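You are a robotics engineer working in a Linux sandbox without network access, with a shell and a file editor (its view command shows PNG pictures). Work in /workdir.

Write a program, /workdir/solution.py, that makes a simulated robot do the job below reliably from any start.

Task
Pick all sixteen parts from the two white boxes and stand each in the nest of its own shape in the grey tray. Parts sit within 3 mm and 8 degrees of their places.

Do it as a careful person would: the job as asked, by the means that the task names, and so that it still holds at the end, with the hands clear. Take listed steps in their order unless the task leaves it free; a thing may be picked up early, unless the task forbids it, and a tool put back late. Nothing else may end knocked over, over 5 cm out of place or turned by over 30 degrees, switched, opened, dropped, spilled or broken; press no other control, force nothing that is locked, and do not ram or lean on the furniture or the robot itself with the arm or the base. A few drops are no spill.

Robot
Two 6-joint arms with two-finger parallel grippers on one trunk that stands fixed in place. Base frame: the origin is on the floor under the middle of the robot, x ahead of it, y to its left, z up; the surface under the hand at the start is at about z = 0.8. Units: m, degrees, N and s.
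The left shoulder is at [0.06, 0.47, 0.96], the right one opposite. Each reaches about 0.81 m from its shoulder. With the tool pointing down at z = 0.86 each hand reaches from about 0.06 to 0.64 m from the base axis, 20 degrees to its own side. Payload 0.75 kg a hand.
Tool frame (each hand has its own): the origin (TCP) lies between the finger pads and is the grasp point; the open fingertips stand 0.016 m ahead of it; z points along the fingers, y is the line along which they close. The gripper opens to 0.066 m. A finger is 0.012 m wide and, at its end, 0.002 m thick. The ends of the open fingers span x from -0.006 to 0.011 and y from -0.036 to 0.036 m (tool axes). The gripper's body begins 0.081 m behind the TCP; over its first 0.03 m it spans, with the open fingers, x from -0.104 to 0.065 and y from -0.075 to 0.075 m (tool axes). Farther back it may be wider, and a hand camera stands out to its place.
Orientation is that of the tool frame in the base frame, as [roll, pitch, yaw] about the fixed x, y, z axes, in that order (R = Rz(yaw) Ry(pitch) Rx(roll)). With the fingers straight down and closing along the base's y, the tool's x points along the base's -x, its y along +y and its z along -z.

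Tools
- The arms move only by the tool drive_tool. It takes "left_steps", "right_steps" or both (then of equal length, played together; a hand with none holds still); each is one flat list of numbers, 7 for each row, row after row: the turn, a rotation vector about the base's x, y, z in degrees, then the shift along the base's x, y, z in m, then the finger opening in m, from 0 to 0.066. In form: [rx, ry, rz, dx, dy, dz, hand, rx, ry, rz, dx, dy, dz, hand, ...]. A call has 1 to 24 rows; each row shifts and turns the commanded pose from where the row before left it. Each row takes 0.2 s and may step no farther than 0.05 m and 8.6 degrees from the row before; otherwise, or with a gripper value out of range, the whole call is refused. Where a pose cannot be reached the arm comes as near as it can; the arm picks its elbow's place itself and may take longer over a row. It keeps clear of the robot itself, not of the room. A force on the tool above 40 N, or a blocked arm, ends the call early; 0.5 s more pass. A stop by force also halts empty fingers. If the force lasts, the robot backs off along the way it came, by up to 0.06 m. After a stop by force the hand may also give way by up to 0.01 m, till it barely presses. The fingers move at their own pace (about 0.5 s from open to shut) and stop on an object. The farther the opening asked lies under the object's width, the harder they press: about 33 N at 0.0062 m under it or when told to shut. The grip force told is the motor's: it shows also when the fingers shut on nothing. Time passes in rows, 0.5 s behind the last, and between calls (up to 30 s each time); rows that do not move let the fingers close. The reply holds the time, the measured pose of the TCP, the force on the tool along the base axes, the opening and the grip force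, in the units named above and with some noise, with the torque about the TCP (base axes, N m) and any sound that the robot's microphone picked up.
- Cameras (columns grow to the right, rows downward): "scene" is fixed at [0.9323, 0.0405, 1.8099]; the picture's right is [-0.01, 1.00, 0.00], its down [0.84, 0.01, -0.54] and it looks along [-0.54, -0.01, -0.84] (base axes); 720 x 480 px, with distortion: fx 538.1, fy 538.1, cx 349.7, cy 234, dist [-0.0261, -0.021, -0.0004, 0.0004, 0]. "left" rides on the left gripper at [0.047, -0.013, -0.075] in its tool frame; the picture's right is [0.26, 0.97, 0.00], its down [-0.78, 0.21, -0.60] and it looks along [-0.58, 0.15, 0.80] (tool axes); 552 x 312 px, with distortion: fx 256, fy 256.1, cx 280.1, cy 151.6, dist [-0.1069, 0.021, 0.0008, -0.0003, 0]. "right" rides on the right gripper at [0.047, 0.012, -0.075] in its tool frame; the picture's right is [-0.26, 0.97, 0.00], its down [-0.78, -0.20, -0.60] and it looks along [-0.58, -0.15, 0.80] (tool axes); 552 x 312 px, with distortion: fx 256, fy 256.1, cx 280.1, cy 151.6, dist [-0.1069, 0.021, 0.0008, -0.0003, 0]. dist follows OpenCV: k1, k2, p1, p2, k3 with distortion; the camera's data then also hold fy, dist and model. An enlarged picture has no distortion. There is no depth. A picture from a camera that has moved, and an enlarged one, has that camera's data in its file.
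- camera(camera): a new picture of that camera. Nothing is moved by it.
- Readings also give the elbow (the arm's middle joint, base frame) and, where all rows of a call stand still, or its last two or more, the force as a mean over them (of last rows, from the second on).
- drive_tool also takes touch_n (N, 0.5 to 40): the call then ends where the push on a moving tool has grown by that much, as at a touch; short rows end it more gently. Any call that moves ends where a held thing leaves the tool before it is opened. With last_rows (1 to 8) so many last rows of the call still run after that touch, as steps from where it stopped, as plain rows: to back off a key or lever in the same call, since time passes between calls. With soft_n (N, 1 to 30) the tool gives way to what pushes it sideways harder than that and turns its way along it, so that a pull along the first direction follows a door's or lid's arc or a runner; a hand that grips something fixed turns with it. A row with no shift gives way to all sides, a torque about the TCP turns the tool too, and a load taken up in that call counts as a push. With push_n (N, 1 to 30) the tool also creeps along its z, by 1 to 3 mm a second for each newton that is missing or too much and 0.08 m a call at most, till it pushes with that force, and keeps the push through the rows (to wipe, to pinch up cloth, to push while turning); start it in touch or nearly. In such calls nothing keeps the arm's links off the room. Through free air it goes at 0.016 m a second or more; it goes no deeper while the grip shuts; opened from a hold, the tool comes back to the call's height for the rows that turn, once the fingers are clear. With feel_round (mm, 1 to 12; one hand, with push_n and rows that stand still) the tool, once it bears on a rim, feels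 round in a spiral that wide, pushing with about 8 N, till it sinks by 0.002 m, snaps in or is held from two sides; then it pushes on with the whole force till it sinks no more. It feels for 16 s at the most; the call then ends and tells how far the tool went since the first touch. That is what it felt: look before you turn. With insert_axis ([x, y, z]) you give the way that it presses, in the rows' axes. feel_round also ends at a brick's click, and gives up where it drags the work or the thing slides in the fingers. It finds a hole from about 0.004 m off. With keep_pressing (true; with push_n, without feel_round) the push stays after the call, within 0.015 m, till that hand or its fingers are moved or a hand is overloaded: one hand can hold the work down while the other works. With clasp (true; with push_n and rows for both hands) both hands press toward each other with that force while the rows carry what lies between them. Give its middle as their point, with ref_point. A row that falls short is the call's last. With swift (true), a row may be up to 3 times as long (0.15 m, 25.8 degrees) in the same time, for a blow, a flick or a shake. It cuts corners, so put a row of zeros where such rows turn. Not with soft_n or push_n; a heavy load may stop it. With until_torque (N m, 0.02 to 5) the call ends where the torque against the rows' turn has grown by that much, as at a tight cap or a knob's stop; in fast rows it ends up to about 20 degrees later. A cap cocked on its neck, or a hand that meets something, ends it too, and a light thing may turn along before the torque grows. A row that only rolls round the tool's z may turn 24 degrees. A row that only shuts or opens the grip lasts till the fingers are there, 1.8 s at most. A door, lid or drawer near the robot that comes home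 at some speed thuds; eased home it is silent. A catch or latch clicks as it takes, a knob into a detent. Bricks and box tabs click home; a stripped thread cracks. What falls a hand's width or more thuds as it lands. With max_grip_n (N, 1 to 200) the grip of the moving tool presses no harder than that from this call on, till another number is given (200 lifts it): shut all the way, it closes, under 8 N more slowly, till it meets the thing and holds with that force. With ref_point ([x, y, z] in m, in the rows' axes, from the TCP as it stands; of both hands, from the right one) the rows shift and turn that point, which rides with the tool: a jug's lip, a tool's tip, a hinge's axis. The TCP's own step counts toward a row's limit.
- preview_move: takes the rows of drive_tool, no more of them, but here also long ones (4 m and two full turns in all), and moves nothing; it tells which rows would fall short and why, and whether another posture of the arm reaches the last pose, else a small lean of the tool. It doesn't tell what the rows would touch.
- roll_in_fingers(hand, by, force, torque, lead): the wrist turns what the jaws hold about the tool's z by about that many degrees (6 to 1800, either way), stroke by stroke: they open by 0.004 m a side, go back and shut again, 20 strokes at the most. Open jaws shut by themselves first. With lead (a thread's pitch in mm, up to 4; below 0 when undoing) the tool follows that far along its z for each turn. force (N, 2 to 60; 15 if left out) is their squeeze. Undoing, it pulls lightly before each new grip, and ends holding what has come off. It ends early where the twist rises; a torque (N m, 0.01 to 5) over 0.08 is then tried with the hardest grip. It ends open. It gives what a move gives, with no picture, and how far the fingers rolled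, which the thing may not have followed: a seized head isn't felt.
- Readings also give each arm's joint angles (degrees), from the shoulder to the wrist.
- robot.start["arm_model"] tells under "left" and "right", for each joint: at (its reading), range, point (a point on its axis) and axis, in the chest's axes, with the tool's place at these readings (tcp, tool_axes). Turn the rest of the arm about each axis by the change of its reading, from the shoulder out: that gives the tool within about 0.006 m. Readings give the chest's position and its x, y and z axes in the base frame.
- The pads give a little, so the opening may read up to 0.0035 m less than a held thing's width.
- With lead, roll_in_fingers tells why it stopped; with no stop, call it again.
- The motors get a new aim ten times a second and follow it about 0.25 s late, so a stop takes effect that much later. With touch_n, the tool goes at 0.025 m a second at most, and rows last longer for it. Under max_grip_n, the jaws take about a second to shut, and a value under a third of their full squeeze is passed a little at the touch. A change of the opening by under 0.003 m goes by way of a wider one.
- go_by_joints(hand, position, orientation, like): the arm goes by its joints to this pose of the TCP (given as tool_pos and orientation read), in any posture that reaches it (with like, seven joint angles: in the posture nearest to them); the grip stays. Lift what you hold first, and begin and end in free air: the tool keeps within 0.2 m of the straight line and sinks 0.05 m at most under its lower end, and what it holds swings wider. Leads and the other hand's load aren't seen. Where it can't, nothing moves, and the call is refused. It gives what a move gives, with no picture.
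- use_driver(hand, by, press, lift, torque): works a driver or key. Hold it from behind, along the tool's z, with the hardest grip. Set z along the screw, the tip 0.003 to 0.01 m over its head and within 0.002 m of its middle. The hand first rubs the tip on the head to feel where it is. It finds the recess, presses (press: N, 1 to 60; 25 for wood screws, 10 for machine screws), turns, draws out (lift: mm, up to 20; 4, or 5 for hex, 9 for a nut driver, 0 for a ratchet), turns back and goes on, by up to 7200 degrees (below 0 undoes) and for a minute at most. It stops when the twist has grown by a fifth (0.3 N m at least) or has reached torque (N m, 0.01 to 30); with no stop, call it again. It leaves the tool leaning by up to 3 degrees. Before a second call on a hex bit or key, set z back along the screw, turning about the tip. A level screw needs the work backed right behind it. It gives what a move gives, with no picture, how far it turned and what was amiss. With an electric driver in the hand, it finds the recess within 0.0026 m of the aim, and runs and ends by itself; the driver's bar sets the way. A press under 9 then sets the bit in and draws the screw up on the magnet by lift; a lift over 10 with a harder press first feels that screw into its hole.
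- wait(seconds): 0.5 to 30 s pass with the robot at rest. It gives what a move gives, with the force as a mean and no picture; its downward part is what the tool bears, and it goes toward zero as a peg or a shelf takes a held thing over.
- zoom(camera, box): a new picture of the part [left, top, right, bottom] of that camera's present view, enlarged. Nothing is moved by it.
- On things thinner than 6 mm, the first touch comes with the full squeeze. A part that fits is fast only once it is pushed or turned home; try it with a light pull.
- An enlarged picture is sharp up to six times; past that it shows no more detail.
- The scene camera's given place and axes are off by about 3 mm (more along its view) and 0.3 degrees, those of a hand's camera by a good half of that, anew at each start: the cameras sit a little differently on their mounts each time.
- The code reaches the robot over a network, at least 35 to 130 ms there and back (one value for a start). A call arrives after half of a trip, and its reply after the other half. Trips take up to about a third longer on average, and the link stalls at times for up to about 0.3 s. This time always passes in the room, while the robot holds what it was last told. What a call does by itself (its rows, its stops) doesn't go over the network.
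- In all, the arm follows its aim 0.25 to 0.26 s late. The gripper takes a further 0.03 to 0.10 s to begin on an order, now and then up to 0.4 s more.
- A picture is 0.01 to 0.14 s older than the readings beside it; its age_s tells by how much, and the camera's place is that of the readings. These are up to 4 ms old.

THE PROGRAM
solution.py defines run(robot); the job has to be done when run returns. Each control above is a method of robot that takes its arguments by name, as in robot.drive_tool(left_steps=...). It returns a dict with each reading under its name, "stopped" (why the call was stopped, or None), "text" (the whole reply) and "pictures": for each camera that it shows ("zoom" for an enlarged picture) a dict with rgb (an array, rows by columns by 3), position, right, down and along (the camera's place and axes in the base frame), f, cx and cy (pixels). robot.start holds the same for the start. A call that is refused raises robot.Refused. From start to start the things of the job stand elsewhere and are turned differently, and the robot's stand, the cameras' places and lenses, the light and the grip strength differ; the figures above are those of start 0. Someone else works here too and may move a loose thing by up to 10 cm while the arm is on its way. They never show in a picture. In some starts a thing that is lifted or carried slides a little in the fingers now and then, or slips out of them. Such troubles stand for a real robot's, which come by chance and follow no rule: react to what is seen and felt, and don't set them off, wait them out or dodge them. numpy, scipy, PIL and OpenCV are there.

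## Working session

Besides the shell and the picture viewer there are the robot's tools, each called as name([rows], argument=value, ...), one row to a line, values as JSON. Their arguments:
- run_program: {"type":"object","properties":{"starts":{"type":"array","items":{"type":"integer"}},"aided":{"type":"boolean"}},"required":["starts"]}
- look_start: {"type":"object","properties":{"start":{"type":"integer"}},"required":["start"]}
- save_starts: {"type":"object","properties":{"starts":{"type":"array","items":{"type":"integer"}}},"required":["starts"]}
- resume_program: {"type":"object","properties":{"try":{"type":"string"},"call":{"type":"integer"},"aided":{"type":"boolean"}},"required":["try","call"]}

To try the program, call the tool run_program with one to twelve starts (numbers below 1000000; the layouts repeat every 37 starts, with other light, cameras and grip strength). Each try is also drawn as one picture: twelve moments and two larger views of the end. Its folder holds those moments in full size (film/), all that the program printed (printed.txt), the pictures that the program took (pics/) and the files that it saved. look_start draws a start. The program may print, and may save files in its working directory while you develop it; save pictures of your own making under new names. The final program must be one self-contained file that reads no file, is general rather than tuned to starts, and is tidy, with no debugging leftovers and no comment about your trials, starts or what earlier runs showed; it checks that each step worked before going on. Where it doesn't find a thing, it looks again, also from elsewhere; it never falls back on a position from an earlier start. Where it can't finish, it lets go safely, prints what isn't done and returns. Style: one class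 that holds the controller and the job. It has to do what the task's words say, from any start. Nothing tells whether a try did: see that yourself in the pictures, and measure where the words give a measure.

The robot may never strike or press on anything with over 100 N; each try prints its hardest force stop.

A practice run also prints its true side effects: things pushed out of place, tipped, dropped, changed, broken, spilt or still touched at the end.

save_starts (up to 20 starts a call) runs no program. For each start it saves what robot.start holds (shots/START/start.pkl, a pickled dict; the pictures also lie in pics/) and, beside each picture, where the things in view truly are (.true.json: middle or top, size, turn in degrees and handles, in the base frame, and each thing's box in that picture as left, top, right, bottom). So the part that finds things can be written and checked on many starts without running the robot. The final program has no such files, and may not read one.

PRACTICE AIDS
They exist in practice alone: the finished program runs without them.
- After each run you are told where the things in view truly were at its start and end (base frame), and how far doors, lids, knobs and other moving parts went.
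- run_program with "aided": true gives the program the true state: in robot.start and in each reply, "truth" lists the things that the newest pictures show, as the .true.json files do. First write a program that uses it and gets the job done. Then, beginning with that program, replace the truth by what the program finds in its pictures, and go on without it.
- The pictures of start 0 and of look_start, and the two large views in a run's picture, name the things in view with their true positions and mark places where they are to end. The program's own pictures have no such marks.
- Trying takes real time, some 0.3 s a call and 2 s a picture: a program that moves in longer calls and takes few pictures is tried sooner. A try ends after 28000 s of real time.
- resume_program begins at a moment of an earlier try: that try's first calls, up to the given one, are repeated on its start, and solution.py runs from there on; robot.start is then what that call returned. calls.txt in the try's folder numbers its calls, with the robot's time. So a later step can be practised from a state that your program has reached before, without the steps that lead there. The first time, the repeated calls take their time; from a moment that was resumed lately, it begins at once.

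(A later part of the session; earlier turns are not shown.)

View /workdir/view/a.png

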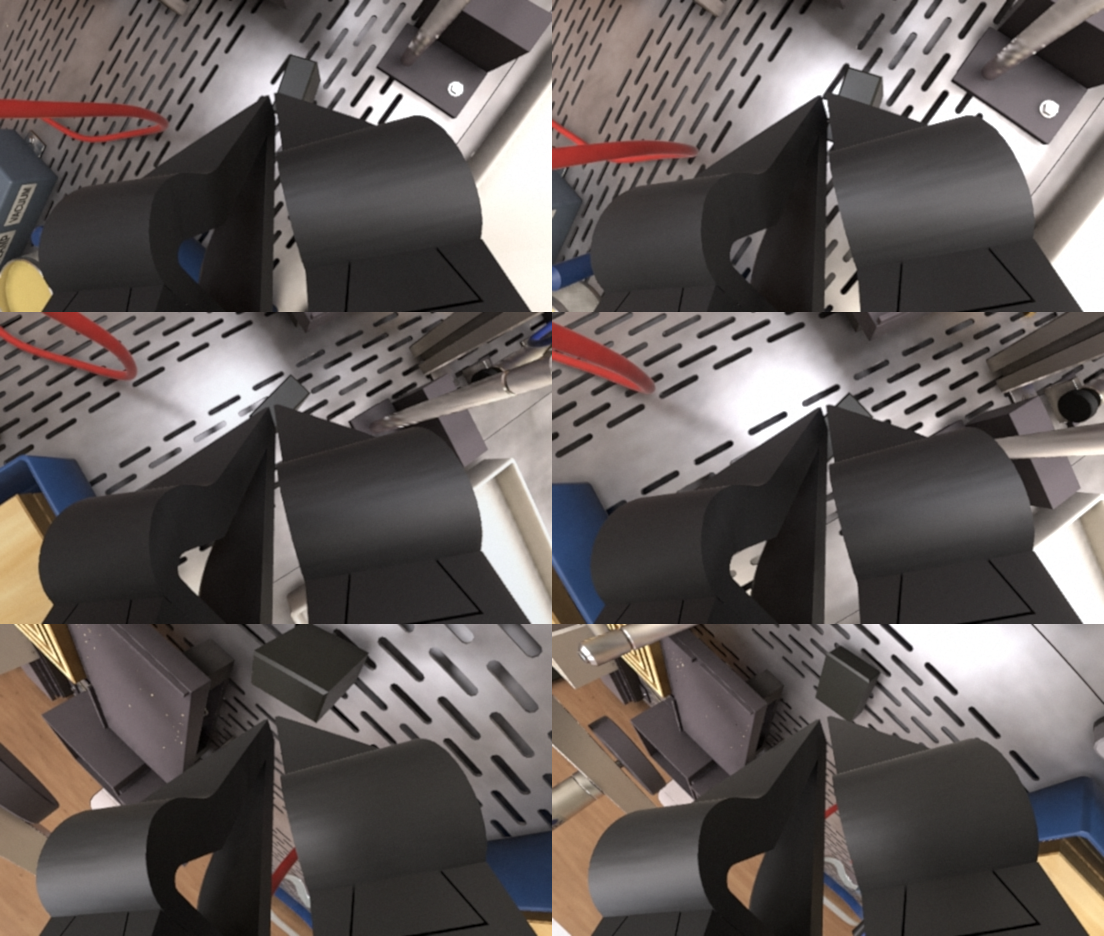

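```bash
cd /workdir && cat src/e_plan.py; grep -l . runs/*/log.txt | while read f; do echo -n "$(dirname $f | xargs basename): "; grep -m1 SURVEY $f | grep -o "pushe [0-9,-]* t[0-9]* s[0-9]*" | tr '\n' ' '; echo; done | awk 'NF>1' | tail -70 | tr '\n' ';'
```

```text
# ---------------------------------------------------------------- planning

RISE = 56 * MM
LONGEST_ROW = (0.05, 8.6 * DEG)
PAD_X = 2.5 * MM
SIGHT = unit(np.array([-0.53, 0, 1]))  # from the hand's camera to its pads
FINGER_GAPS = ((7 * MM, 0), (4.5 * MM, 1.5), (3 * MM, 4))  # from an open finger to the part, with the cost of each
BITES = ((9 * MM, 0), (13 * MM, 5))  # where along the tool's z the pads hold, with the cost of each
LEANS = np.arange(-67.5, 68, 7.5)  # of the tool against the part's axis, in degrees
STAGING_COST, EDGE_COST, DRAG_COST = 12, 16, 15  # of putting a part down on its way, of doing so at the bench's edge, of a drag
UPRIGHT_COST = 45  # what it may take to get a part that stands in the open to its nest
DRAG_OPENING = 2 * MM
SIDESTEPS = at_height(np.array([(0, 0), (-70, 0), (-50, 70), (-50, -50), (-140, 0), (70, 0)]) * MM, 0)  # at a route's ends


def make_grip(shape, angle, middle, width, lean, bite, cost, firm=True):
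    """A way of holding a part near its top: the tool's pose in the part's frame, the width and a cost."""
    height = 0 if abs(lean) == 90 else shape.height / 2 - 7 * MM
    pad = shift(np.r_[middle, height]) @ turn(Z * (angle - 90) * DEG) @ turn(Y * (180 + lean) * DEG)
    aspect = np.arccos(abs(pad[2, :3] @ SIGHT)) / DEG  # the camera judges a part worst end on and from the side
    cost += 3 * ramp(aspect, 22, 6) + 2.5 * ramp(aspect, 45, 58)
    return Record(pose=pad @ shift((-PAD_X, 0, -bite)), width=width, cost=cost, firm=firm)


def make_grips(shape):
    """A part's usual grips and, for tight places, costly ones from any direction and by its two ends.

    The part may turn in a grip that is not firm.
    """
    grips = [make_grip(shape, angle + facing, np.array(middle) * MM, width * MM, lean, bite, cost + extra)
             for angle, middle, width, cost in shape.pinches for facing in ((0, 180) if shape.turns % 2 else (0,))
             for lean in np.r_[LEANS, 90, -90] for bite, extra in BITES]
    for angle in range(0, 360 // shape.turns, 15):
        reach = shape.outline @ arc(1, [angle * DEG])[0]
        first, second = (shape.outline[abs(reach - end) < 0.3 * MM].mean(0) for end in (reach.min(), reach.max()))
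        firm = np.ptp(reach) > np.cos(8 * DEG) * np.linalg.norm(first - second)
        grips += [make_grip(shape, angle, (first + second) / 2, np.ptp(reach), lean, bite, (14 if firm else 28) + extra, firm)
                  for lean in LEANS for bite, extra in BITES]
        grips += [Record(pose=turn(Z * angle * DEG) @ turn(X * np.pi / 2) @ shift((-PAD_X, 0, -bite)), width=shape.height,
                         cost=8 + extra, firm=True) for bite, extra in BITES]
    return grips


GRIPS = {kind: make_grips(shape) for kind, shape in KINDS.items()}


def backed(T, distance):
    """A tool pose, or an array of them, drawn back and a little up, along the faces of its pads."""
    result = T.copy()
    result[..., :3, 3] += distance * unit(Z - T[..., 2:3, 1] * T[..., :3, 1] - 4 * T[..., :3, 2])
    return result


def crowding(arm, T, opening, bodies):
    """The cost of going to a tool pose and up from it, by how near the hand, but for its very tips, passes to other things."""
    between = grid((-2 * MM, 8 * MM), np.linspace(-0.5, 0.5, 31) * opening, (4 * MM, 14 * MM))
    if distances(apply(T, between), bodies, MM).min() < -0.5 * MM:
        return np.inf
    points, room = np.minimum(finger_points(opening), (1, 1, 13 * MM)), 10 * MM
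    for P in [T] + [P for way in RISE * np.array([0.25, 0.6, 1]) for P in (backed(T, way), shift(Z * way) @ T)]:
        room = clearance(arm, P, points, bodies, room)
        if room < -2 * MM:
            return np.inf
    return 30 * ((10 * MM - room) / (9 * MM)) ** 2 + 15 * max(-room / MM, 0)


def best_hold(arm, grip, poses, costs, bodies):
    """Of a part's possible poses, the one that is best held with a grip, and the opening to use there."""
    best = Record(cost=np.inf)
    for index in np.argsort(costs):
        for gap, extra in FINGER_GAPS:
            if costs[index] + extra < best.cost:
                opening = grip.width + 2 * gap
                cost = costs[index] + extra + crowding(arm, poses[index] @ grip.pose, opening, bodies)
                if cost < best.cost:
                    best = Record(cost=cost, index=index, pose=poses[index], opening=opening)
    return best


def twins(shape, poses):
    return (np.reshape(poses, (-1, 1, 4, 4)) @ shape.symmetries).reshape(-1, 4, 4)


def hold_strain(arm, tools, leeway=0.0):
    return strain(arm, np.array([tools, backed(tools, RISE), shift(Z * RISE) @ tools]), leeway).max(0)


def setbacks(cell, tools):
    """The cost of going to tool poses like those that have failed."""
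    return 12 * sum(abs((tools - failed) * (1, 1, 1, 25)).max((-2, -1)) < 0.4 for failed in cell.failures)


def edge_risk(cell, poses):
    """How likely, from 0 to 1, a part that falls at these poses is to go over the bench's edge."""
    return ramp((inverse(cell.bench) @ poses)[..., 0, 3], 0.07, 0.03)


def moved_to(part, T):
    return Record(kind=part.kind, shape=part.shape, pose=T)


def ways_to_take(cell, arms, part, limit):
    """Each hand and grip that reaches a part, with the cost of doing so in each of the part's look-alike poses."""
    grips, poses = [grip for grip in GRIPS[part.kind] if grip.cost <= max(limit, 0)], twins(part.shape, [part.pose])
    tools = poses @ np.array([grip.pose for grip in grips])[:, None]
    return [Record(arm=arm, part=part, grip=grip, poses=poses, costs=costs + grip.cost, start=None)
            for arm in arms for grip, costs in zip(grips, hold_strain(arm, tools) + setbacks(cell, tools))
            if costs.min() + grip.cost < limit]


def plan_move(cell, ways, goals, bodies, limit):
    """The cheapest of the ways to take a part to one of some goal poses, or None above the cost limit."""
    if not ways or not goals:
        return None
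    ends, options, best = twins(ways[0].part.shape, goals), [], None
    for side in (1, -1):
        own = [way for way in ways if way.arm.side == side and (way.start.cost if way.start else way.costs.min()) < limit]
        if own:
            tools = ends @ np.array([way.grip.pose for way in own])[:, None]
            options += zip(own, hold_strain(own[0].arm, tools) + setbacks(cell, tools))
    for way, leaving in sorted(options, key=lambda option: option[0].costs.min() + option[1].min()):
        if way.costs.min() + leaving.min() >= limit:
            break
        way.start = way.start or best_hold(way.arm, way.grip, way.poses, way.costs, bodies)
        if way.start.cost + leaving.min() < limit:
            end = best_hold(way.arm, way.grip, ends, leaving, bodies)
            if way.start.cost + end.cost < limit:
                limit = way.start.cost + end.cost
                best = Record(cost=limit, arm=way.arm, part=way.part, grip=way.grip, start=way.start, end=end, nest=None, drag=None)
    return best


def plan_nesting(cell, arms, part, nests, bodies, limit):
    ways = [way for way in ways_to_take(cell, arms, part, limit) if way.grip.firm]
    move = plan_move(cell, ways, [seat(cell.tray, nest) for nest in nests], bodies, limit)
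    if move:
        move.nest = nests[move.end.index // len(part.shape.symmetries)]
    return move


def free_spots(cell, bodies, near, count, margin=0.07):
    """Clear places on the bench or in a box, a margin from its edge and a little apart, that lie near all of some points."""
    local = grid(np.arange(margin, 0.27, 0.005), np.arange(0.06, BENCH_SIZE[1] - 0.06, 0.01), [12 * MM])
    spots = apply(cell.bench, local)
    room = np.minimum(distances(spots, bodies, 50 * MM), local[:, 0] + 6 * MM)
    spots, room = spots[room > 18 * MM], room[room > 18 * MM]
    spots, chosen = spots[np.argsort(np.linalg.norm(spots[:, None] - near, axis=2).max(1) - 3 * room)], []
    while len(spots) and len(chosen) < count:
        chosen.append(spots[0])
        spots = spots[np.linalg.norm(spots - spots[0], axis=1) > 0.07]
    return chosen


def resting_poses(cell, shape, spots, rotations, bodies):
    """The poses, with the given rotations, in which a part would be clear of other things at the spots."""
    poses = [shift(np.r_[spot[:2], floor_height(cell, spot) - lowest(shape, R)]) @ R for spot in spots for R in rotations]
    return [T for T in poses if distances(apply(T, shape.skin), bodies, 9 * MM).min() > 4.5 * MM]


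def steady_attitudes(shape, lying):
    return attitudes(shape, "lying" if lying else "standing", 30 * DEG)


def is_lying(T):
    return tilt(T) > 50 * DEG


def ways_to_rest(cell, arm, spots, bodies):
    """Poses in which an arm can put its load down: steady ones if there are any, else just as it is held."""
    shape, held = arm.load.shape, arm.load.held
    as_held = [leaning(arm, spot, 10, 0, roll) @ pose(held[:3, :3]) for spot in spots[:1] for roll in (-90, 0, 90)]
    for rotations in (steady_attitudes(shape, False), steady_attitudes(shape, True), as_held):
        poses = resting_poses(cell, shape, spots, rotations, bodies)
        if poses and best_release(arm, poses, bodies).cost < 60:
            return poses
    return [shift(Z * 6 * MM) @ T for T in poses]


def best_release(arm, goals, bodies):
    """Of some goal poses for an arm's load, the handiest as it is now held."""
    grip, ends = Record(pose=inverse(arm.load.held), width=arm.width + 2 * MM), twins(arm.load.shape, goals)
    return best_hold(arm, grip, ends, hold_strain(arm, ends @ grip.pose, 5 * DEG), bodies)


def cost_from(cell, arms, part, T, nests, bodies, limit):
    """The cost of getting a part from a pose to its nest. One that is lying now may be stood up on the way."""
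    moved = moved_to(part, T)
    move = plan_nesting(cell, arms, moved, nests, bodies, min(limit, 70))
    if move or not is_lying(part.pose):
        return move.cost if move else np.inf
    if not is_lying(T):
        return UPRIGHT_COST
    limit = min(limit - STAGING_COST - UPRIGHT_COST, 75)
    upright = resting_poses(cell, part.shape, [T[:3, 3]], steady_attitudes(part.shape, False), bodies)
    move = plan_move(cell, ways_to_take(cell, arms, moved, limit), upright, bodies, limit)
    return move.cost + STAGING_COST + UPRIGHT_COST if move else np.inf


def plan_staging(cell, arms, part, nests, bodies, limit):
    """A move to a clear place from which the part, held afresh by either hand, gets to its nest."""
    places, shoulders = [part.pose[:3, 3]] + [seat(cell.tray, nest)[:3, 3] for nest in nests], [arm.shoulder for arm in arms]
    spots = free_spots(cell, bodies, shoulders, 3) + free_spots(cell, bodies, shoulders, 4, margin=0.02)
    for near, count in [(places, 1), (places[:1], 2)] + [([box[:3, 3]], 1) for box in cell.boxes]:
        spots += free_spots(cell, bodies, near, count)
    ways, best = ways_to_take(cell, arms, part, limit), None
    for lying in {False, is_lying(part.pose)}:
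        for T in resting_poses(cell, part.shape, spots, steady_attitudes(part.shape, lying), bodies):
            toll = STAGING_COST + EDGE_COST * edge_risk(cell, T)
            move = plan_move(cell, ways, [T], bodies, limit - toll)
            if move:
                move.cost += toll + cost_from(cell, arms, part, T, nests, bodies, limit - toll - move.cost)
                if move.cost < limit:
                    best, limit = move, move.cost - 1
    return best


def cost_to_take(cell, arms, part, bodies, limit):
    move = plan_move(cell, ways_to_take(cell, arms, part, limit), [part.pose], bodies, 2 * limit)
    return min(move.start.cost, limit) if move else limit


def slide_length(cell, part, way, bodies):
    """How far, up to a limit, a part can slide along a way on the surface that bears it."""
    skin, floor = apply(shift(Z * 3 * MM) @ part.pose, part.shape.skin), floor_height(cell, part.pose[:3, 3])
    least = distances(skin, bodies, 5 * MM).min() - 1.5 * MM
    for length in np.arange(3, 52, 3) * MM:
        ahead = part.pose[:3, 3] + way * (length + 12 * MM)
        if distances(skin + way * length, bodies, 5 * MM).min() < least or floor_height(cell, ahead) != floor or not on_bench(cell, ahead):
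            break
    return length - 3 * MM


def fingertips_on(part, way, attitude):
    """The tool pose in which the fingertips rest on a part's top, behind its middle as it slides along a way."""
    skin, tips = apply(part.pose, part.shape.skin), apply(attitude, finger_points(DRAG_OPENING))
    top = skin[skin[:, 2] > skin[:, 2].max() - 2 * MM]
    spot = top.mean(0) + 0.55 * way * ((top - top.mean(0)) @ way).min()
    return shift(spot - tips[tips[:, 2].argmin()]) @ attitude


def plan_drag(cell, arms, part):
    """A stroke of the fingertips on its top that slides a hemmed-in part to where it is much easier to grip, or None."""
    bodies, best = obstacles(cell, part), None
    limit = cost_to_take(cell, arms, part, bodies, 150) - DRAG_COST
    for way in at_height(regular(1, 16), 0):
        length = slide_length(cell, part, way, bodies)
        end = moved_to(part, shift(way * length) @ part.pose)
        end.cost = cost_to_take(cell, arms, end, bodies, limit) if length > 14 * MM else np.inf
        for arm in arms if end.cost < limit else ():
            for angles in grid(range(0, 49, 12), (-30, -15, 0, 15, 30), range(-150, 151, 30)):
                T = fingertips_on(part, way, leaning(arm, part.pose[:3, 3], *angles))
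                tools = np.array([T, shift(way * length) @ T])
                cost = end.cost + hold_strain(arm, tools).max() + setbacks(cell, T) + 10 * abs(T[2, 1])
                if cost < limit:
                    cost += max(crowding(arm, tool, DRAG_OPENING, bodies) for tool in tools)
                if cost < limit:
                    limit, start = cost, Record(pose=part.pose, opening=DRAG_OPENING, cost=cost - end.cost)
                    best = Record(arm=arm, part=part, grip=Record(pose=inverse(part.pose) @ T, width=0),
                                  start=start, end=end, nest=None, drag=way * length)
    return best


def nests_in_the_way(cell, arms):
    """The nests to leave for later, since their parts would hinder the filling of a more awkward one."""
    def cost(nest, filled):
        part = Record(kind=NESTS[nest][0], shape=KINDS[NESTS[nest][0]], pose=seat(cell.tray, nest))
        bodies = obstacles(Record(**{**vars(cell), "parts": [], "filled": filled - {nest}}))
        easy = cost_to_take(cell, arms, part, bodies, 13)
        return easy if easy < 13 else cost_to_take(cell, arms, part, bodies, 90)

    costs = {nest: (cost(nest, ALL_NESTS), cost(nest, cell.filled)) for nest in ALL_NESTS - cell.filled}
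    return {other for nest, (last, now) in costs.items() if last > max(30, now + 5)
            for other in costs if costs[other] < costs[nest] and cost(nest, cell.filled | {other}) > now + 2}


def plan_next(cell, arms, parts, postponed):
    """The easiest move of one of the parts: straight to a nest, by way of a clear place, or out of a tight one."""
    nests = {kind: sorted(set(free_nests(cell, kind)) - postponed) for kind in KINDS}
    parts = [part for part in parts if nests[part.kind]]
    for limit in (14, 45, np.inf):
        best = None
        for plan in (plan_nesting, plan_staging):
            for part in parts:
                if plan is plan_nesting or limit > STAGING_COST + 2:
                    best = plan(cell, arms, part, nests[part.kind], obstacles(cell, part), limit) or best
                    limit = best.cost if best else limit
        if best:
            return best.start.cost > 2 * DRAG_COST and plan_drag(cell, arms, best.part) or best
    return next(filter(None, (plan_drag(cell, arms, part) for part in parts)), None)


def paced(arm, aims, pace):
    """Steps of the commanded pose, one for each row, that pass through joint commands at a share of full speed."""
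    def steps_through(commands):
        poses = [forward(arm, command)[0] for command in commands]
        steps = np.array([difference(after, before) for before, after in zip(poses, poses[1:])])
        return steps, (np.linalg.norm(steps.reshape(-1, 2, 3), axis=2) / LONGEST_ROW).max(1) + 1e-6

    marks = np.r_[0, np.cumsum(steps_through(aims)[1])]
    count = int(marks[-1] / (0.7 * pace))
    speeds = np.r_[0.4, np.ones(count), 0.6, 0.25] if count else np.ones(1)
    times = np.r_[0, np.cumsum(speeds)] / speeds.sum() * marks[-1]
    steps, shares = steps_through(np.transpose([np.interp(times, marks, angles) for angles in np.transpose(aims)]))
    splits = np.ceil(shares + 0.01).astype(int)
    return np.repeat(steps / splits[:, None], splits, 0)


def straight(arm, a, b):
    """Joint readings along the straight line between two tool poses, without the first."""
    twist = difference(b, a)
    count = int(max(np.linalg.norm(twist[:3]) / (15 * MM), np.linalg.norm(twist[3:]) / (5 * DEG))) + 1
    return [joints_for(arm, motion(twist * i / count, a[:3, 3]) @ a) for i in range(1, count + 1)]


def swing(arm, a, b):
    """Joint readings along an even turn of the joints between two tool poses, at an evenly changing height."""
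    first, last = joints_for(arm, a), joints_for(arm, b)
    count = int(abs((last - first) * (1, 1, 1, 0.6, 0.6, 0.3)).max() / (2.5 * DEG)) + 1
    path = []
    for share in np.arange(1, count + 1) / count:
        T = true_pose(arm, first + share * (last - first))
        T[2, 3] = a[2, 3] + share * (b[2, 3] - a[2, 3])
        path.append(joints_for(arm, T))
    return path


def plan_route(cell, arm, target):
    """A low route of joint readings to a tool pose, and the least room on it.

    It keeps the hand off all known things, and a carried part away from the bench's edge.
    """
    here, points = true_pose(arm, arm.joints), finger_points(max(arm.width, arm.opening))
    bodies = [] if cell.bench is None else obstacles(cell)
    if arm.load:
        points = np.vstack([points, apply(arm.load.held, arm.load.shape.skin)])
    detours = [(3 * up + np.linalg.norm(a) + np.linalg.norm(b), a + up * Z, b + up * Z)
               for up in (0, 14 * MM, 40 * MM, 90 * MM) for a in SIDESTEPS for b in SIDESTEPS]
    wanted = min(clearance(arm, T, points, bodies, 8 * MM) + 8 * MM for T in (here, target))
    best = (np.inf, None, 0)
    for length, out, back in sorted(detours, key=lambda detour: detour[0]):
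        if length >= best[0]:
            break
        a, b = shift(out) @ here, shift(back) @ target
        path = straight(arm, here, a) + swing(arm, a, b) + straight(arm, b, target)
        tools = np.array([true_pose(arm, joints) for joints in path])
        room = np.array([clearance(arm, tool, points, bodies, wanted) for tool in tools])
        beyond = np.maximum(JOINT_RANGE[:, 0] - path, path - JOINT_RANGE[:, 1]).max() - 6 * DEG
        cost = length + 1000 * np.square(wanted - room).sum() + 100 * np.maximum(-room, 0).sum() + 10 * max(beyond, 0)
        if arm.load:
            cost += 0.03 * edge_risk(cell, tools).sum()
        if cost < best[0]:
            best = cost, path, room.min()
    return best[1:]


014_start11: pushe 547,-491 t0 s90 ;014_start12: pushe 571,-68 t0 s91 ;014_start20: pushe 626,-265 t0 s95 ;014_start23: pushe 339,-207 t0 s89 ;014_start28: pushe 562,-201 t0 s88 ;014_start3: pushe 351,-163 t0 s91 ;014_start35: pushe 401,-342 t0 s88 ;014_start5: pushe 572,-343 t0 s87 ;015_start11: pushe 547,-490 t0 s90 ;015_start12: pushe 571,-68 t0 s89 ;015_start20: pushe 626,-265 t0 s95 ;015_start23: pushe 339,-207 t0 s89 ;015_start5: pushe 572,-343 t0 s88 ;016_start21: pushe 522,-398 t0 s94 ;016_start23: pushe 340,-207 t0 s88 ;016_start25: pushe 427,-306 t0 s93 ;016_start26: pushe 357,-392 t0 s91 ;016_start3: pushe 351,-163 t0 s90 ;016_start30: pushe 514,-206 t0 s95 ;019_start38: pushe 468,-351 t0 s85 ;019_start39: pushe 380,-280 t0 s74 ;019_start58: pushe 520,-393 t0 s95 ;019_start60: pushe 349,-212 t0 s90 ;019_start65: pushe 525,-318 t0 s74 ;020_start41: pushe 401,-566 t0 s92 ;020_start53: pushe 359,-540 t0 s90 ;020_start56: pushe 441,-300 t0 s91 ;020_start61: pushe 455,-354 t0 s97 ;020_start76: pushe 381,-279 t0 s84 ;020_start95: pushe 522,-392 t0 s92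 ;021_start56: pushe 441,-300 t0 s91 ;022_start10: pushe 533,-393 t0 s77 ;022_start13: pushe 573,-507 t90 s73 ;022_start15: pushe 287,-221 t0 s86 ;022_start17: pushe 546,-314 t0 s63 ;022_start18: pushe 340,-427 t0 s95 ;023_start22: pushe 421,-160 t0 s92 ;023_start27: pushe 652,-280 t90 s66 ;023_start29: pushe 571,-115 t0 s78 ;023_start32: pushe 367,-542 t0 s91 ;023_start33: pushe 331,-538 t0 s91 ;023_start34: pushe 415,-392 t0 s87 ;024_start113: pushe 373,-273 t0 s83 ;024_start122: pushe 539,-491 t0 s91 ;024_start126: pushe 287,-225 t0 s84 ;024_start132: pushe 520,-394 t0 s94 ;024_start133: pushe 422,-161 t0 s91 ;024_start134: pushe 349,-217 t0 s86 ;024_start138: pushe 651,-280 t90 s71 ;024_start141: pushe 516,-215 t0 s84 ;030_start141: pushe 516,-215 t0 s85 ;030_start200: pushe 291,-223 t0 s93 ;030_start212: pushe 652,-281 t90 s74 ;030_start239: pushe 551,-310 t0 s88 ;030_start246: pushe 459,-348 t0 s92 ;030_start248: pushe 359,-393 t0 s97 ;030_start279: pushe 624,-260 t0 s92 ;030_start280: pushe 520,-394 t0 s95 ;031_start1000: pushe 470,-350 t0 s94 ;031_start1002: pushe 351,-165 t0 s88 ;031_start1003: pushe 401,-562 t0 s92 ;031_start1004: pushe 582,-336 t0 s96 ;031_start1005: pushe 629,-367 t0 s77 ;031_start1007: pushe 489,-222 t0 s89 ;031_start1008: pushe 346,-102 t0 s89 ;031_start1011: pushe 571,-69 t0 s93 ;031_start1013: pushe 557,-452 t0 s75 ;031_start1015: pushe 358,-536 t0 s94 ;031_start1018: pushe 441,-312 t0 s93 ;031_start1034: pushe 409,-343 t0 s94 ;
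```

```bash
cd /workdir && cat src/b_things.py
```

```text
# ---------------------------------------------------------------- parts, tray and bench

BENCH_Z = 0.8
TRAY_SIZE = np.array([176, 344, 22]) * MM
TRAY_Z = BENCH_Z + TRAY_SIZE[2]
NEST_DEPTH = 13.3 * MM  # under the chamfer of its mouth
NEST_PLAY = 1.25 * MM
BOX_SIDE, BOX_HEIGHT, BOX_WALL, BOX_FLOOR = np.array([210, 26, 3, 4]) * MM
CHAMFER = 1 * MM


def prism_edges(outline, height):
    """Rows of (point, tangent, normal of one face, normal of the other), and which of them are sharp."""
    sides = at_height(side_normals(outline), 0)
    rows, sharp = [], []

    def add(a, b, first, second, is_sharp=True):
        for point in along(a, b, 3 * MM):
            rows.append((point, unit(b - a), first, second))
            sharp.append(is_sharp)

    for end in (1, -1):
        outer = ring(at_height(outline, end * (height / 2 - CHAMFER)))
        inner = ring(at_height(grown(outline, -CHAMFER), end * height / 2))
        for side, wide, narrow in zip(sides, outer, inner):
            add(*wide, side, unit(side + end * Z))
            add(*narrow, unit(side + end * Z), end * Z)
    rise = (height / 2 - CHAMFER) * Z
    for corner, side, before in zip(at_height(outline, 0), sides, np.roll(sides, 1, 0)):
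        add(corner - rise, corner + rise, side, before, side @ before < 0.9)
    return np.array(rows), np.array(sharp)


def prism(outline, height, turns, colour, pinches, mirror=X, pieces=(slice(None),)):
    """A kind of part, given in mm. A pinch is (direction in degrees, middle, width, cost of using it)."""
    outline, height = np.array(outline) * MM, height * MM
    edges, sharp = prism_edges(outline, height)
    spins = [turn(Z * 2 * np.pi * i / turns) for i in range(turns)]
    bodies = [solid(np.vstack([at_height(outline[piece], z) for z in (-height / 2, height / 2)])) for piece in pieces]
    rim = np.vstack([outline, line_edges(ring(outline), 8 * MM)[:, 0]]) if len(outline) < 9 else outline[::2]
    return Record(outline=outline, height=height, turns=turns, colour=colour, pinches=pinches, edges=edges, sharp=sharp,
                  round=turns > 6, symmetries=np.array(spins + [s @ turn(unit(mirror) * np.pi) for s in spins]),
                  bodies=bodies, skin=np.vstack([at_height(rim, z) for z in np.linspace(-0.5, 0.5, 4) * height]))


KINDS = {
    "hex spacer": prism(regular(13, 6), 36, 6, "brass", [(30, (0, 0), 22.5, 0), (0, (0, 0), 26, 6)]),
    "round billet": prism(regular(15, 24), 38, 24, "steel", [(0, (0, 0), 30, 0)]),
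    "guide pin": prism(regular(9, 24), 42, 24, "steel", [(0, (0, 0), 18, 0)]),
    "square block": prism(rectangle(26, 26), 40, 4, "wood", [(0, (0, 0), 26, 0)]),
    "corner stop": prism(np.array([(0, 0), (30, 0), (30, 15), (15, 15), (15, 30), (0, 30)]) - 12.5, 36, 1, "green",
                         [(0, (2.5, -5), 30, 0), (90, (-5, 2.5), 30, 0), (135, (2.5, 2.5), 42.4, 9)],
                         mirror=X + Y, pieces=([0, 1, 2, 3], [0, 3, 4, 5])),
    "clamp wedge": prism([(13, -17), (13, 17), (-13, 7), (-13, -7)], 36, 1, "red",
                         [(0, (0, 0), 26, 0), (69, (7.3, 2.2), 31.7, 6), (111, (7.3, -2.2), 31.7, 6)]),
    "feed cam": prism(arc(17, np.linspace(-1, 1, 17) * np.arccos(-8 / 17)), 36, 1, "blue",
                      [(0, (4.5, 0), 25, 0), (90, (0.5, 0), 34, 2)]),
    "pusher head": prism(rectangle(17, 36), 44, 2, "black", [(0, (0, 0), 16, 0), (90, (0, 0), 36, 0.5)]),
}

# Kind, place on the tray's top (mm) and turn (degrees).
NESTS = [(kind, shift((x * MM, y * MM, 0)) @ turn(Z * angle * DEG)) for kind, x, y, angle in (
    ("corner stop", -56, -140, -90), ("guide pin", -56, -84, 0), ("hex spacer", -56, -28, 90),
    ("pusher head", -56, 28, 0), ("clamp wedge", -57, 84, 0), ("round billet", -56, 140, 0),
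    ("square block", 0, -112, 0), ("square block", 0, -56, 0), ("round billet", 0, 0, 0),
    ("guide pin", 0, 56, 0), ("hex spacer", 0, 112, 0),
    ("feed cam", 56, -112, -90), ("corner stop", 56, -56, 180), ("hex spacer", 56, 0, 0),
    ("clamp wedge", 56, 55, 90), ("feed cam", 56, 112, 0))]
ALL_NESTS = frozenset(range(len(NESTS)))
MOUTHS = [apply(T, at_height(grown(KINDS[kind].outline, NEST_PLAY), 0)) for kind, T in NESTS]
MOUTH_EDGES = [line_edges(ring(mouth), 3 * MM) for mouth in MOUTHS]
NEST_EDGES = np.vstack(MOUTH_EDGES)
NEST_HOLLOWS = [solid(np.vstack([mouth + Z, mouth - Z])) for mouth in MOUTHS]
TRAY_BODY = block(-TRAY_SIZE * (0.5, 0.5, 1), TRAY_SIZE * (0.5, 0.5, 0))


def box_bodies():
    half = BOX_SIDE / 2
    wall = block((half - BOX_WALL, -half, 0), (half, half, BOX_HEIGHT))
    return [placed(turn(Z * i * np.pi / 2), [wall])[0] for i in range(4)]


def bench_bodies():
    """The machine and the stock on the bench, measured from the bench's near right corner."""
    blocks = [((278, 200, 0), (343, 268, 6)), ((278, 202, 0), (336, 229, 42)),  # stop block on its plate
              ((405, 40, 0), (560, 280, 58)), ((295, -200, 0), (560, 30, 110)),  # press bed, magazine
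              ((290, 458, 0), (432, 722, 42)), ((294, 730, 0), (424, 866, 22)),  # blanks, cork
              ((290, 880, 0), (400, 1135, 10)), ((560, 150, 0), (720, 900, 100)),  # coasters, valves
              ((455, 500, 0), (560, 1135, 45))]  # stamp, tins and cork block
    rods = [(6, [(329, 252, 0), (329, 252, 138)]),  # stop cylinder
            (12, [(318, 30, 29), (317, 163, 29)]),  # pusher cylinder
            (19, [(360, 169, 0), (360, 169, 170)]), (19, [(522, 303, 0), (522, 303, 170)]),  # press posts
            (15, [(346, 160, 160), (534, 312, 160)]), (16, [(439, 236, 170), (439, 236, 296)]),  # press beam, ram
            (42, [(439, 236, 110), (439, 236, 135)]), (25, [(297, -30, 0), (297, -30, 800)]),  # press plate, guard post
            (5, [(329, 252, 130), (331, 175, 130), (332, 144, 116), (345, 125, 92), (376, 127, 58), (390, 126, 10)]),
            (5, [(324, 45, 55), (330, 102, 56), (332, 130, 78), (332, 150, 118)]),  # blue hoses
            (5, [(435, 245, 277), (421, 302, 272), (419, 340, 259), (419, 361, 240), (420, 377, 205),
                 (420, 374, 110), (431, 378, 58), (463, 405, 12), (530, 460, 6)])]  # red hose
    return ([block(*np.array(corners) * MM) for corners in blocks]
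            + [rod(np.array(a) * MM, np.array(b) * MM, radius * MM) for radius, path in rods for a, b in zip(path, path[1:])])


BENCH_SIZE = np.array([450, 1210]) * MM  # as far as the arms reach
BENCH_BODIES = bench_bodies()
BENCH_EDGES = line_edges(np.array([((0, 0, 0), (0, 1210, 0)), ((268, 0, 0), (268, 1210, 0))]) * MM, 16 * MM)
BENCH_EDGES = np.vstack([BENCH_EDGES, line_edges(np.array([
    ((0, 0, 0), (268, 0, 0)), ((0, 1210, 0), (268, 1210, 0)), ((290, 458, 42), (432, 458, 42)),
    ((278, 268, 6), (343, 268, 6)), *ring(np.array([(278, 202, 42), (278, 229, 42), (336, 229, 42), (336, 202, 42)]))]) * MM, 6 * MM)])
BOX_BODIES = box_bodies()
BOX_EDGES = line_edges([side for width in (BOX_SIDE, BOX_SIDE - 2 * BOX_WALL)
                        for side in ring(at_height(rectangle(width, width), BOX_HEIGHT))], 10 * MM)


def furniture(cell):
    """Everything on the bench but the parts."""
    return (placed(cell.tray, [TRAY_BODY]) + placed(cell.bench, BENCH_BODIES)
            + [wall for box in cell.boxes for wall in placed(box, BOX_BODIES)])


def known_parts(cell, but=None):
    """The shapes and poses of the loose and the seated parts."""
    return ([(part.shape, part.pose) for part in cell.parts if part is not but]
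            + [(KINDS[NESTS[nest][0]], seat(cell.tray, nest)) for nest in cell.filled])


def part_bodies(cell, but=None):
    return [body for shape, T in known_parts(cell, but) for body in placed(T, shape.bodies)]


def obstacles(cell, but=None):
    return furniture(cell) + part_bodies(cell, but)


def free_nests(cell, kind):
    return [nest for nest in range(len(NESTS)) if NESTS[nest][0] == kind and nest not in cell.filled]


def missing_kinds(cell, parts):
    """The kinds with more empty nests than loose parts."""
    return [kind for kind in KINDS if len(free_nests(cell, kind)) > sum(part.kind == kind for part in parts)]


def on_bench(cell, points):
    local = apply(inverse(cell.bench), points)[..., :2]
    return ((local > -3 * MM) & (local < BENCH_SIZE + 3 * MM)).all(-1)


def floor_height(cell, point):
    """The height of the surface on which a part at this point would rest."""
    floors = [(cell.tray, TRAY_SIZE[:2] / 2, TRAY_Z), (cell.bench @ shift((0.31, 0.248, 0)), (0.033, 0.02), BENCH_Z + 6 * MM)]
    floors += [(box, BOX_SIDE / 2, BENCH_Z + BOX_FLOOR) for box in cell.boxes]
    return next((z for T, half, z in floors if (abs(apply(inverse(T), point)[:2]) < half).all()), BENCH_Z)


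def lowest(shape, T):
    return apply(T, shape.skin)[:, 2].min()


def seat(tray, nest):
    """The pose of a part that sits in a nest."""
    kind, T = NESTS[nest]
    return tray @ T @ shift(Z * (KINDS[kind].height / 2 - NEST_DEPTH))


def tray_edges(filled):
    """The tray's rim, the mouths of its empty nests and the tops of its seated parts."""
    tops = [apply(T, at_height(KINDS[kind].outline, KINDS[kind].height - NEST_DEPTH)) for kind, T in NESTS]
    outlines = [tops[nest] if nest in filled else MOUTHS[nest] for nest in range(len(NESTS))]
    return line_edges([side for outline in outlines + [at_height(rectangle(*TRAY_SIZE[:2]), 0)] for side in ring(outline)], 4 * MM)


def nearest_twin(shape, T, like):
    """Of the poses in which a part looks as it does at T, the one nearest to another pose."""
    twins = T @ shape.symmetries
    twin = twins[(twins[:, :3, :3] * like[:3, :3]).sum((1, 2)).argmax()]
    return twin @ turn(Z * (difference(like, twin)[3:] @ twin[:3, 2])) if shape.round else twin


def distinct(shape, rotations, apart):
    """The rotations, without those in which the part looks almost as it does in an earlier one."""
    kept, twins = [], np.zeros((0, 9))
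    for T in rotations:
        if (twins @ T[:3, :3].ravel()).max(initial=-1) < 1 + 2 * np.cos(apart):
            kept.append(T)
            twins = np.vstack([twins, (T @ shape.symmetries)[:, :3, :3].reshape(-1, 9)])
    return kept


def attitudes(shape, manner, step):
    """The rotations in which a part stands, lies, leans or rests anyhow, a step apart."""
    ways = np.arange(0, 360, 45) * DEG
    if manner == "standing":
        rests = [np.eye(4)]
    elif manner == "lying":
        faces = at_height(ConvexHull(shape.outline).equations[:, :2], 0)
        rests = [turn(aligning(face, -Z)) for face in (faces if len(faces) < 9 else (X, -X))]
    else:
        leans = (20,) if manner == "leaning" else (42, 65, 88)
        rests = [turn(way * lean * DEG) for lean in leans for way in at_height(arc(1, ways), 0)]
    return distinct(shape, [turn(Z * yaw) @ rest for rest in rests for yaw in np.arange(0, 2 * np.pi - 0.01, step)], 0.8 * step)
```

```bash
cd /workdir && cat dev/t42.py dev/state.py dev/resume.py dev/t35.py; cat src/d_arm.py; cat build.sh
```

```text
"""boxes and bench refined in logged zooms, against the layout's median from the start pictures"""
import sys,glob; sys.path.insert(0,'/workdir/dev')
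import t40
from t40 import *
RIM=line_edges([side for w in (BOX_SIDE, BOX_SIDE - 2 * BOX_WALL) for side in ring(at_height(rectangle(w, w), BOX_HEIGHT))], 10 * MM)
t40.find_parts=lambda *a:[]
def truth(s): return np.array(json.load(open(f'/workdir/shots/{s%37}/pics/000_scene.true.json'))['things'][0]['centre'][:2])
if not os.path.exists('/tmp/ref.pkl'):
    ref={}
    for s in sorted(map(int,os.listdir('/workdir/shots'))):
        j=job(s); j.scene_view(); c=j.cell; c.tray=spot_tray(j.scene); j.locate_furniture(); e=c.tray[:2,3]-truth(s)
        ref.setdefault(s%37,[]).append(np.r_[apply(c.bench,np.array([.3,.23,0]))[:2]-e,c.boxes[0][:2,3]-e,c.boxes[1][:2,3]-e]*1000)
    pickle.dump({k:np.median(v,0) for k,v in ref.items()},open('/tmp/ref.pkl','wb'))
ref=pickle.load(open('/tmp/ref.pkl','rb')); done=set()
def logged(d):
    st,calls,*_=pickle.load(open(d+'/out.pkl','rb'))
    files=iter(sorted([f for f in glob.glob(d+'/pics/*.png') if not os.path.basename(f).startswith('000')],key=lambda f:int(os.path.basename(f).split('_')[0])))
    P=[(c,{**p,'rgb':cv2.imread(next(files))[:,:,::-1].copy()}) for n,k,r in calls[:19] for c,p in r['pictures'].items()]
    assert [c for c,p in P[:14]]==['scene']+['zoom']*13 or len(P)>11 and P[11][0]=='zoom'
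    it=iter(P)
    class R:
        start=st; Refused=KeyError
        def camera(s,**k): return {'pictures':dict([next(it)])}
        zoom=camera
    j=Job(R()); j.first=j.find_tray(); j.zooms=[make_view(p,j.scene_camera) for c,p in it if c=='zoom']; return j
def runs():
  for d in sorted(glob.glob('/workdir/runs/*'))[::-1]:
    s=int(d.split('start')[1])
    if s in done: continue
    try: j=logged(d)
    except Exception as e: continue
    done.add(s); yield s,j
if __name__=='__main__':
  A=[]
  for s,j in runs():
    c=j.cell; j.locate_furniture(); e=c.tray[:2,3]-truth(s); r=ref[s%37]
    best=lambda p:min(j.zooms,key=lambda v:np.linalg.norm(project(v,p)-v.size/2))
    out=[]
    for i,b in enumerate(c.boxes):
        v=best(b[:3,3]); E=full((inverse(b)@j.scene_camera)[:3,3])
        out+=[1000*(T[:2,3]-e)-r[2+2*i:4+2*i] for T in (b,*(spot_outline(v,ed,b,0.03,np.arange(-3,4,1)*DEG) for ed in (RIM,E[:len(RIM)*3//2])))]
    p=np.array([.3,.23,0]); v=best(apply(c.bench,np.array([.35,.3,0]))); E=BENCH_EDGES[in_picture(v,project(v,apply(c.bench,BENCH_EDGES[:,0])),20)]
    out+=[1000*(apply(T,p)[:2]-e)-r[:2] for T in (c.bench,spot_outline(v,E,c.bench,0.025))]
    out=np.array(out); A.append(np.linalg.norm(out,axis=1))
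    if A[-1].max()>7: print(s,*out,flush=True)
  np.set_printoptions(precision=1); print(len(A),np.median(A,0),np.mean(A,0))
"""state.py RUN CALL : replays a run and stores the job's state after that call in dev/data/state_RUN_CALL.pkl"""
import sys
src=open('/workdir/dev/replay.py').read().split('def dots')[0]; exec(src)
D.hook=lambda *a:None; D.cache=found; D.log=open('/tmp/replay.txt','w'); G['run'](R()); J=D.job
S=dict(arms=[{k:getattr(a,k) for k in('errors','certainty','grey','aim','calibrated','mount','opening')} for a in J.arms],cam=J.scene_camera,grey=J.scene.grey,cell={k:getattr(J.cell,k) for k in('tray','bench','boxes','filled')},parts=[{k:v for k,v in vars(p).items() if k!='shape'} for p in J.cell.parts],start={k:v for k,v in st.items()})
pickle.dump(S,open(f'/workdir/dev/data/state_{run}_{want[0]}.pkl','wb'))
for p in J.cell.parts: print(p.kind,G['apply'](G['inverse'](J.cell.bench),p.pose[:3,3])*1000,'bench',J.cell.bench[:2,3],J.cell.bench[1,0])
"""resume.py RUN CALL [extra.py] : appends the stored state (and an experiment) to the debug build"""
import sys,pickle,base64
S=pickle.load(open(f'/workdir/dev/data/state_{sys.argv[1]}_{sys.argv[2]}.pkl','rb'))
st=S.pop('start'); S['start']={k:v for k,v in st.items() if k!='truth'}; S['start']['pictures']={c:{k:v for k,v in p.items() if k!='rgb'} for c,p in st['pictures'].items()}
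open('/workdir/solution.py','a').write(f'''
import base64 as _b64
_S = _pk.loads(_b64.b64decode({base64.b64encode(pickle.dumps(S))!r}))
_init = Job.__init__
def _resume(s, robot):
    robot.start = _S["start"]; _init(s, robot); s.read(robot.wait(seconds=0.5))
    for a, d in zip(s.arms, _S["arms"]): vars(a).update(d)
    vars(s.cell).update(_S["cell"]); s.scene_camera = _S["cam"]; s.scene = Record(grey=_S["grey"]); s.scene_view()
    s.cell.parts = [Record(**p, shape=KINDS[p["kind"]]) for p in _S["parts"]]
Job.__init__ = _resume
'''+(open(sys.argv[3]).read() if len(sys.argv)>3 else ''))
from t15 import *
tot=np.zeros(4,int)
for i in range(int(sys.argv[1]),37,2):
    s,cell=cell_of(i); arms=[make_arm('left',1,s),make_arm('right',-1,s)]; t0=time.time(); out=[]; n=np.zeros(4,int)
    for k in range(40):
        m=cell.parts and (plan_next(cell,arms,cell.parts,nests_in_the_way(cell,arms)) or out.append('|') or plan_next(cell,arms,cell.parts,set()))
        if not m: break
        e=[(inverse(cell.bench)@x.pose)[0,3]<.045 for x in(m.start,m.end)]; n+=[m.nest is None,e[1] and m.nest is None,e[0],m.nest is not None and tilt(m.end.pose@m.grip.pose)>35*DEG]
        if max(m.start.cost,m.end.cost)>30: out.append(f"{'D' if m.drag is not None else ''}{m.part.kind[:3]}>{m.nest}:{m.start.cost:.0f}+{m.end.cost:.0f}")
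        if m.nest is None: m.part.pose=m.end.pose
        else: cell.filled.add(m.nest); cell.parts=[p for p in cell.parts if p is not m.part]
    tot+=n; print(i,n,*out,'LEFT' if cell.parts else '',*[p.kind for p in cell.parts],f'{time.time()-t0:.0f}s',flush=True)
print('staged, at edge, from edge, steep',tot)
# ---------------------------------------------------------------- arms

SHOULDER = np.array([0.06, 0.47, 0.96])
LINKS = np.array([(0, 0, 0), (59.55, 0, 300), (0, 0, 200), (0, 0, 100), (0, 0, 70), (0, 0, 129.8)]) * MM
UPPER_ARM, FOREARM, HAND = np.linalg.norm(LINKS[1]), LINKS[2:4, 2].sum(), LINKS[4:, 2].sum()
JOINT_RANGE = np.array([(-100, 125), (-70, 65), (30, 160), (-125, 125), (18, 120), (-167, 167)]) * DEG
FRICTION = np.array([(0.16, 0.2, 0.42, 0.13, 0.21, 0.15), (0, 1.25, 0, 0, 0, 0)]) * DEG  # fixed, and per metre of lever
DROOP = np.array([0, 2.4, 1.3, 0.7, 0.8, 0]) * DEG  # how far a joint hangs below its command, per metre of lever
PARKINGS = [np.array([heading, lift, 89 - lift, 0, 91, 0]) * DEG for lift in (-36, -15) for heading in (0, -45, -90)]
FULLY_OPEN = 66 * MM
PALM_MARGIN = 6 * MM

# Expected size of an arm's errors: joint offsets, sag per metre of lever, shift of its base, camera mount.
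ERROR_SPREAD = np.r_[[0.04] * 6, [0.03] * 6, 0.006, 0.006, 0.002, [0.002] * 3, [0.004] * 3]
SIGHTING_SPREAD = np.r_[[0.8 * MM] * 3, [0.25 * DEG] * 3]

# Sections of a finger (mm): place along the tool's z, span in x, span in y from the pad outward.
FINGER = np.vstack([grid(xs, ys, [z]) for z, xs, ys in (
    (16, (-1.5, 7.5), (0, 2)), (-3.5, (-9, 13.5), (0, 10)), (-25, (-17.5, 20), (3.5, 18.5)),
    (-52, (-28, 28), (5.5, 27)), (-75, (-20, 20), (7, 27)))]) * MM


def shell(body):
    """Points on the surface of a block."""
    points = grid(*[np.linspace(a, b, round((b - a) / (18 * MM)) + 1) for a, b in zip(body.low, body.high)])
    return points[((points == body.low) | (points == body.high)).any(1)]


def make_palm(side):
    """The hand without its fingers, as bodies and as points: rail, motor, handle, camera and wrist."""
    blocks = [block(*np.array(corners) * (1, side, 1) * MM) for corners in (
        ((-19, -76, -101), (19, 76, -75)), ((-37, -22, -135), (31, 22, -101)),
        ((-115, -26, -138), (-62, 26, -96)), ((39, -27, -96), (65, -1, -70)))]
    wrist = solid(np.vstack([at_height(regular(40, 12), z) * MM for z in range(-240, -134, 21)]))
    return Record(bodies=blocks + [wrist], points=np.vstack([shell(body) for body in blocks] + [wrist.corners]))


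FINGER_POINTS = np.vstack([FINGER] + [along(a, b, 6 * MM) for a, b in zip(FINGER, FINGER[4:])])


def fingers(opening):
    return [solid((FINGER + Y * opening / 2) * (1, side, 1)) for side in (1, -1)]


def finger_points(opening):
    return np.vstack([(FINGER_POINTS + Y * opening / 2) * (1, side, 1) for side in (1, -1)])


def clearance(arm, T, points, bodies, limit):
    """The room, up to a limit, that the bench and the bodies leave for the palm and for points in the tool's frame."""
    points, palm, wide = apply(T, points), apply(T, arm.palm.points), limit + PALM_MARGIN
    bodies = nearby(np.vstack([points, palm]), bodies, wide)
    room = min(distances(palm, bodies, wide).min(), palm[:, 2].min() - BENCH_Z)
    corners = [body.corners for body in nearby(palm, bodies, wide)]
    if corners:
        room = min(room, distances(apply(inverse(T), np.vstack(corners)), arm.palm.bodies, wide).min())
    return min(room - PALM_MARGIN, distances(points, bodies, limit).min(), points[:, 2].min() - BENCH_Z)


def read_pose(name, reply):
    return pose(Rotation.from_euler("xyz", reply[name + "_orientation"], degrees=True).as_matrix(), reply[name + "_tool_pos"])


def make_arm(name, side, start):
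    return Record(name=name, side=side, shoulder=SHOULDER * (1, side, 1), axes=[-side * Z, Y, Y, -side * Z, Y, -side * Z],
                  mount=inverse(read_pose(name, start)) @ camera_pose(start["pictures"][name]), grey=np.ones(3),
                  errors=np.zeros(len(ERROR_SPREAD)), certainty=None,
                  palm=make_palm(side), parking=None, aim=None, opening=FULLY_OPEN, load=None, calibrated=False)


def forward(arm, joints):
    """The nominal tool pose, and the lever that a weight at the tool has about each joint."""
    T, hinges = shift(arm.shoulder), []
    for angle, axis, link in zip(joints, arm.axes, LINKS):
        hinges.append((T[:3, :3] @ axis, T[:3, 3]))
        T = T @ turn(axis * angle) @ shift(link)
    return T, np.array([axis[1] * (T[0, 3] - point[0]) - axis[0] * (T[1, 3] - point[1]) for axis, point in hinges])


def backward(arm, T):
    """The nominal joint angles for a tool pose, or for an array of them. Out of reach the elbow is nearly straight."""
    wrist = T[..., :3, 3] - HAND * T[..., :3, 2] - arm.shoulder
    heading, span = np.arctan2(wrist[..., 1], wrist[..., 0]), np.linalg.norm(wrist, axis=-1)
    elbow = np.arccos(np.clip((span ** 2 - UPPER_ARM ** 2 - FOREARM ** 2) / (2 * UPPER_ARM * FOREARM), -1, 0.99))
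    upper = np.arccos(wrist[..., 2] / span) - np.arctan2(FOREARM * np.sin(elbow), UPPER_ARM + FOREARM * np.cos(elbow))
    crook = np.arctan2(LINKS[1, 0], LINKS[1, 2])
    x, y, z = T[..., 0, :3], T[..., 1, :3], T[..., 2, :3]
    cos, sin = np.cos(heading)[..., None], np.sin(heading)[..., None]
    x, y = cos * x + sin * y, cos * y - sin * x
    cos, sin = np.cos(upper + elbow)[..., None], np.sin(upper + elbow)[..., None]
    x, z = cos * x - sin * z, cos * z + sin * x
    return np.stack([-arm.side * heading, upper - crook, elbow + crook, -arm.side * np.arctan2(y[..., 2], x[..., 2]),
                     np.arccos(np.clip(z[..., 2], -1, 1)), -arm.side * np.arctan2(z[..., 1], -z[..., 0])], -1)


def command_for(arm, joints):
    """The command that would hold the joints at these readings if they had no friction."""
    return joints - DROOP * forward(arm, joints)[1]


def dead_band(arm, joints):
    """How far friction makes each moving joint trail its command."""
    return FRICTION[0] + FRICTION[1] * abs(forward(arm, joints)[1])


def bend(arm, joints, errors):
    return errors[:6] + errors[6:12] * forward(arm, joints)[1]


def true_pose(arm, joints, errors=None):
    """Where the tool really is at these joint readings."""
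    errors = arm.errors if errors is None else errors
    return shift(errors[12:15]) @ forward(arm, joints + bend(arm, joints, errors))[0]


def joints_for(arm, T):
    """The joint readings at which the tool really has this pose."""
    joints = backward(arm, shift(-arm.errors[12:15]) @ T)
    return joints - bend(arm, joints - bend(arm, joints, arm.errors), arm.errors)


def lens(arm, errors=None):
    """The hand camera's pose in the tool's frame."""
    errors = arm.errors if errors is None else errors
    return arm.mount @ motion(errors[15:], np.zeros(3))


def learn_errors(arm, camera):
    """Improve the arm's error model with the pose that its camera is found to have."""
    def miss(errors):
        return difference(camera, true_pose(arm, arm.joints, errors) @ lens(arm, errors)) / SIGHTING_SPREAD

    errors = arm.errors
    for _ in range(3):
        left = miss(errors)
        jacobian = np.stack([(left - miss(errors + nudge)) / 1e-5 for nudge in 1e-5 * np.eye(len(errors))], 1)
        certainty = arm.certainty + jacobian.T @ jacobian
        errors = errors + np.linalg.solve(certainty, jacobian.T @ left + arm.certainty @ (arm.errors - errors))
    arm.errors, arm.certainty = errors, certainty


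def strain(arm, poses, leeway=0.0):
    """How awkward tool poses are for the arm; infinite where it cannot take them."""
    joints = backward(arm, shift(-arm.errors[12:15]) @ poses)
    possible = ((joints > JOINT_RANGE[:, 0] - leeway) & (joints < JOINT_RANGE[:, 1] + leeway)).all(-1) & (poses[..., 2, 2] < -0.3)
    cost = (np.arccos(np.clip(-poses[..., 2, 2], -1, 1)) / (16 * DEG)) ** 2 + 3 * ramp(joints[..., 2], 50 * DEG, 30 * DEG)
    return np.where(possible, cost + (joints[..., 3] / (50 * DEG)) ** 2 + (joints[..., 5] / (110 * DEG)) ** 4, np.inf)


def best_parking(arm, eye, tray):
    """The joint readings at which a resting arm hides least of the tray and its surroundings from an eye."""
    def cost(joints):
        tool = forward(arm, joints)[0]
        elbow = arm.shoulder + apply(turn(arm.axes[0] * joints[0]) @ turn(Y * joints[1]), LINKS[1])
        bodies = placed(tool, arm.palm.bodies) + [rod(elbow, end, 40 * MM) for end in (arm.shoulder, apply(tool, -Z * HAND))]
        top = grid(*[np.linspace(-0.5, 0.5, 15) * size for size in TRAY_SIZE[:2]], [0])
        return hidden(apply(tray, np.vstack([top, 3.4 * top])), eye, bodies, 10 * MM).mean() + 0.02 * abs(joints - PARKINGS[0]).sum()

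    return min(PARKINGS, key=cost)


def leaning(arm, point, lean, sway, roll):
    """The attitude of a tool that leans outward and sideways at a point, by angles in degrees."""
    heading = turn(aligning(X, unit((point - arm.shoulder) * (1, 1, 0))))
    return heading @ turn(X * sway * DEG) @ turn(Y * (180 - lean) * DEG) @ turn(Z * roll * DEG)


def lookout(arm, point, lean, sway, roll):
    """A leaning tool's pose at a point, or as near to it as the arm comes."""
    outward, attitude = unit((point - arm.shoulder) * (1, 1, 0)), leaning(arm, point, lean, sway, roll)
    poses = np.array([shift(point - outward * back) @ attitude for back in np.arange(0, 0.4, 0.01)])
    return poses[np.isfinite(strain(arm, poses)).argmax()]


#!/bin/bash
# ./build.sh        -> final solution.py ; ./build.sh N -> with logging, stops after N transfers
cd /workdir; cat src/[a-z]_*.py > solution.py
[ -n "$1" ] && sed "s/stop=LIMIT/stop=$1/" dev/debug_tail.py >> solution.py
python3 -c "import runpy; runpy.run_path('solution.py')" && wc -l solution.py
```

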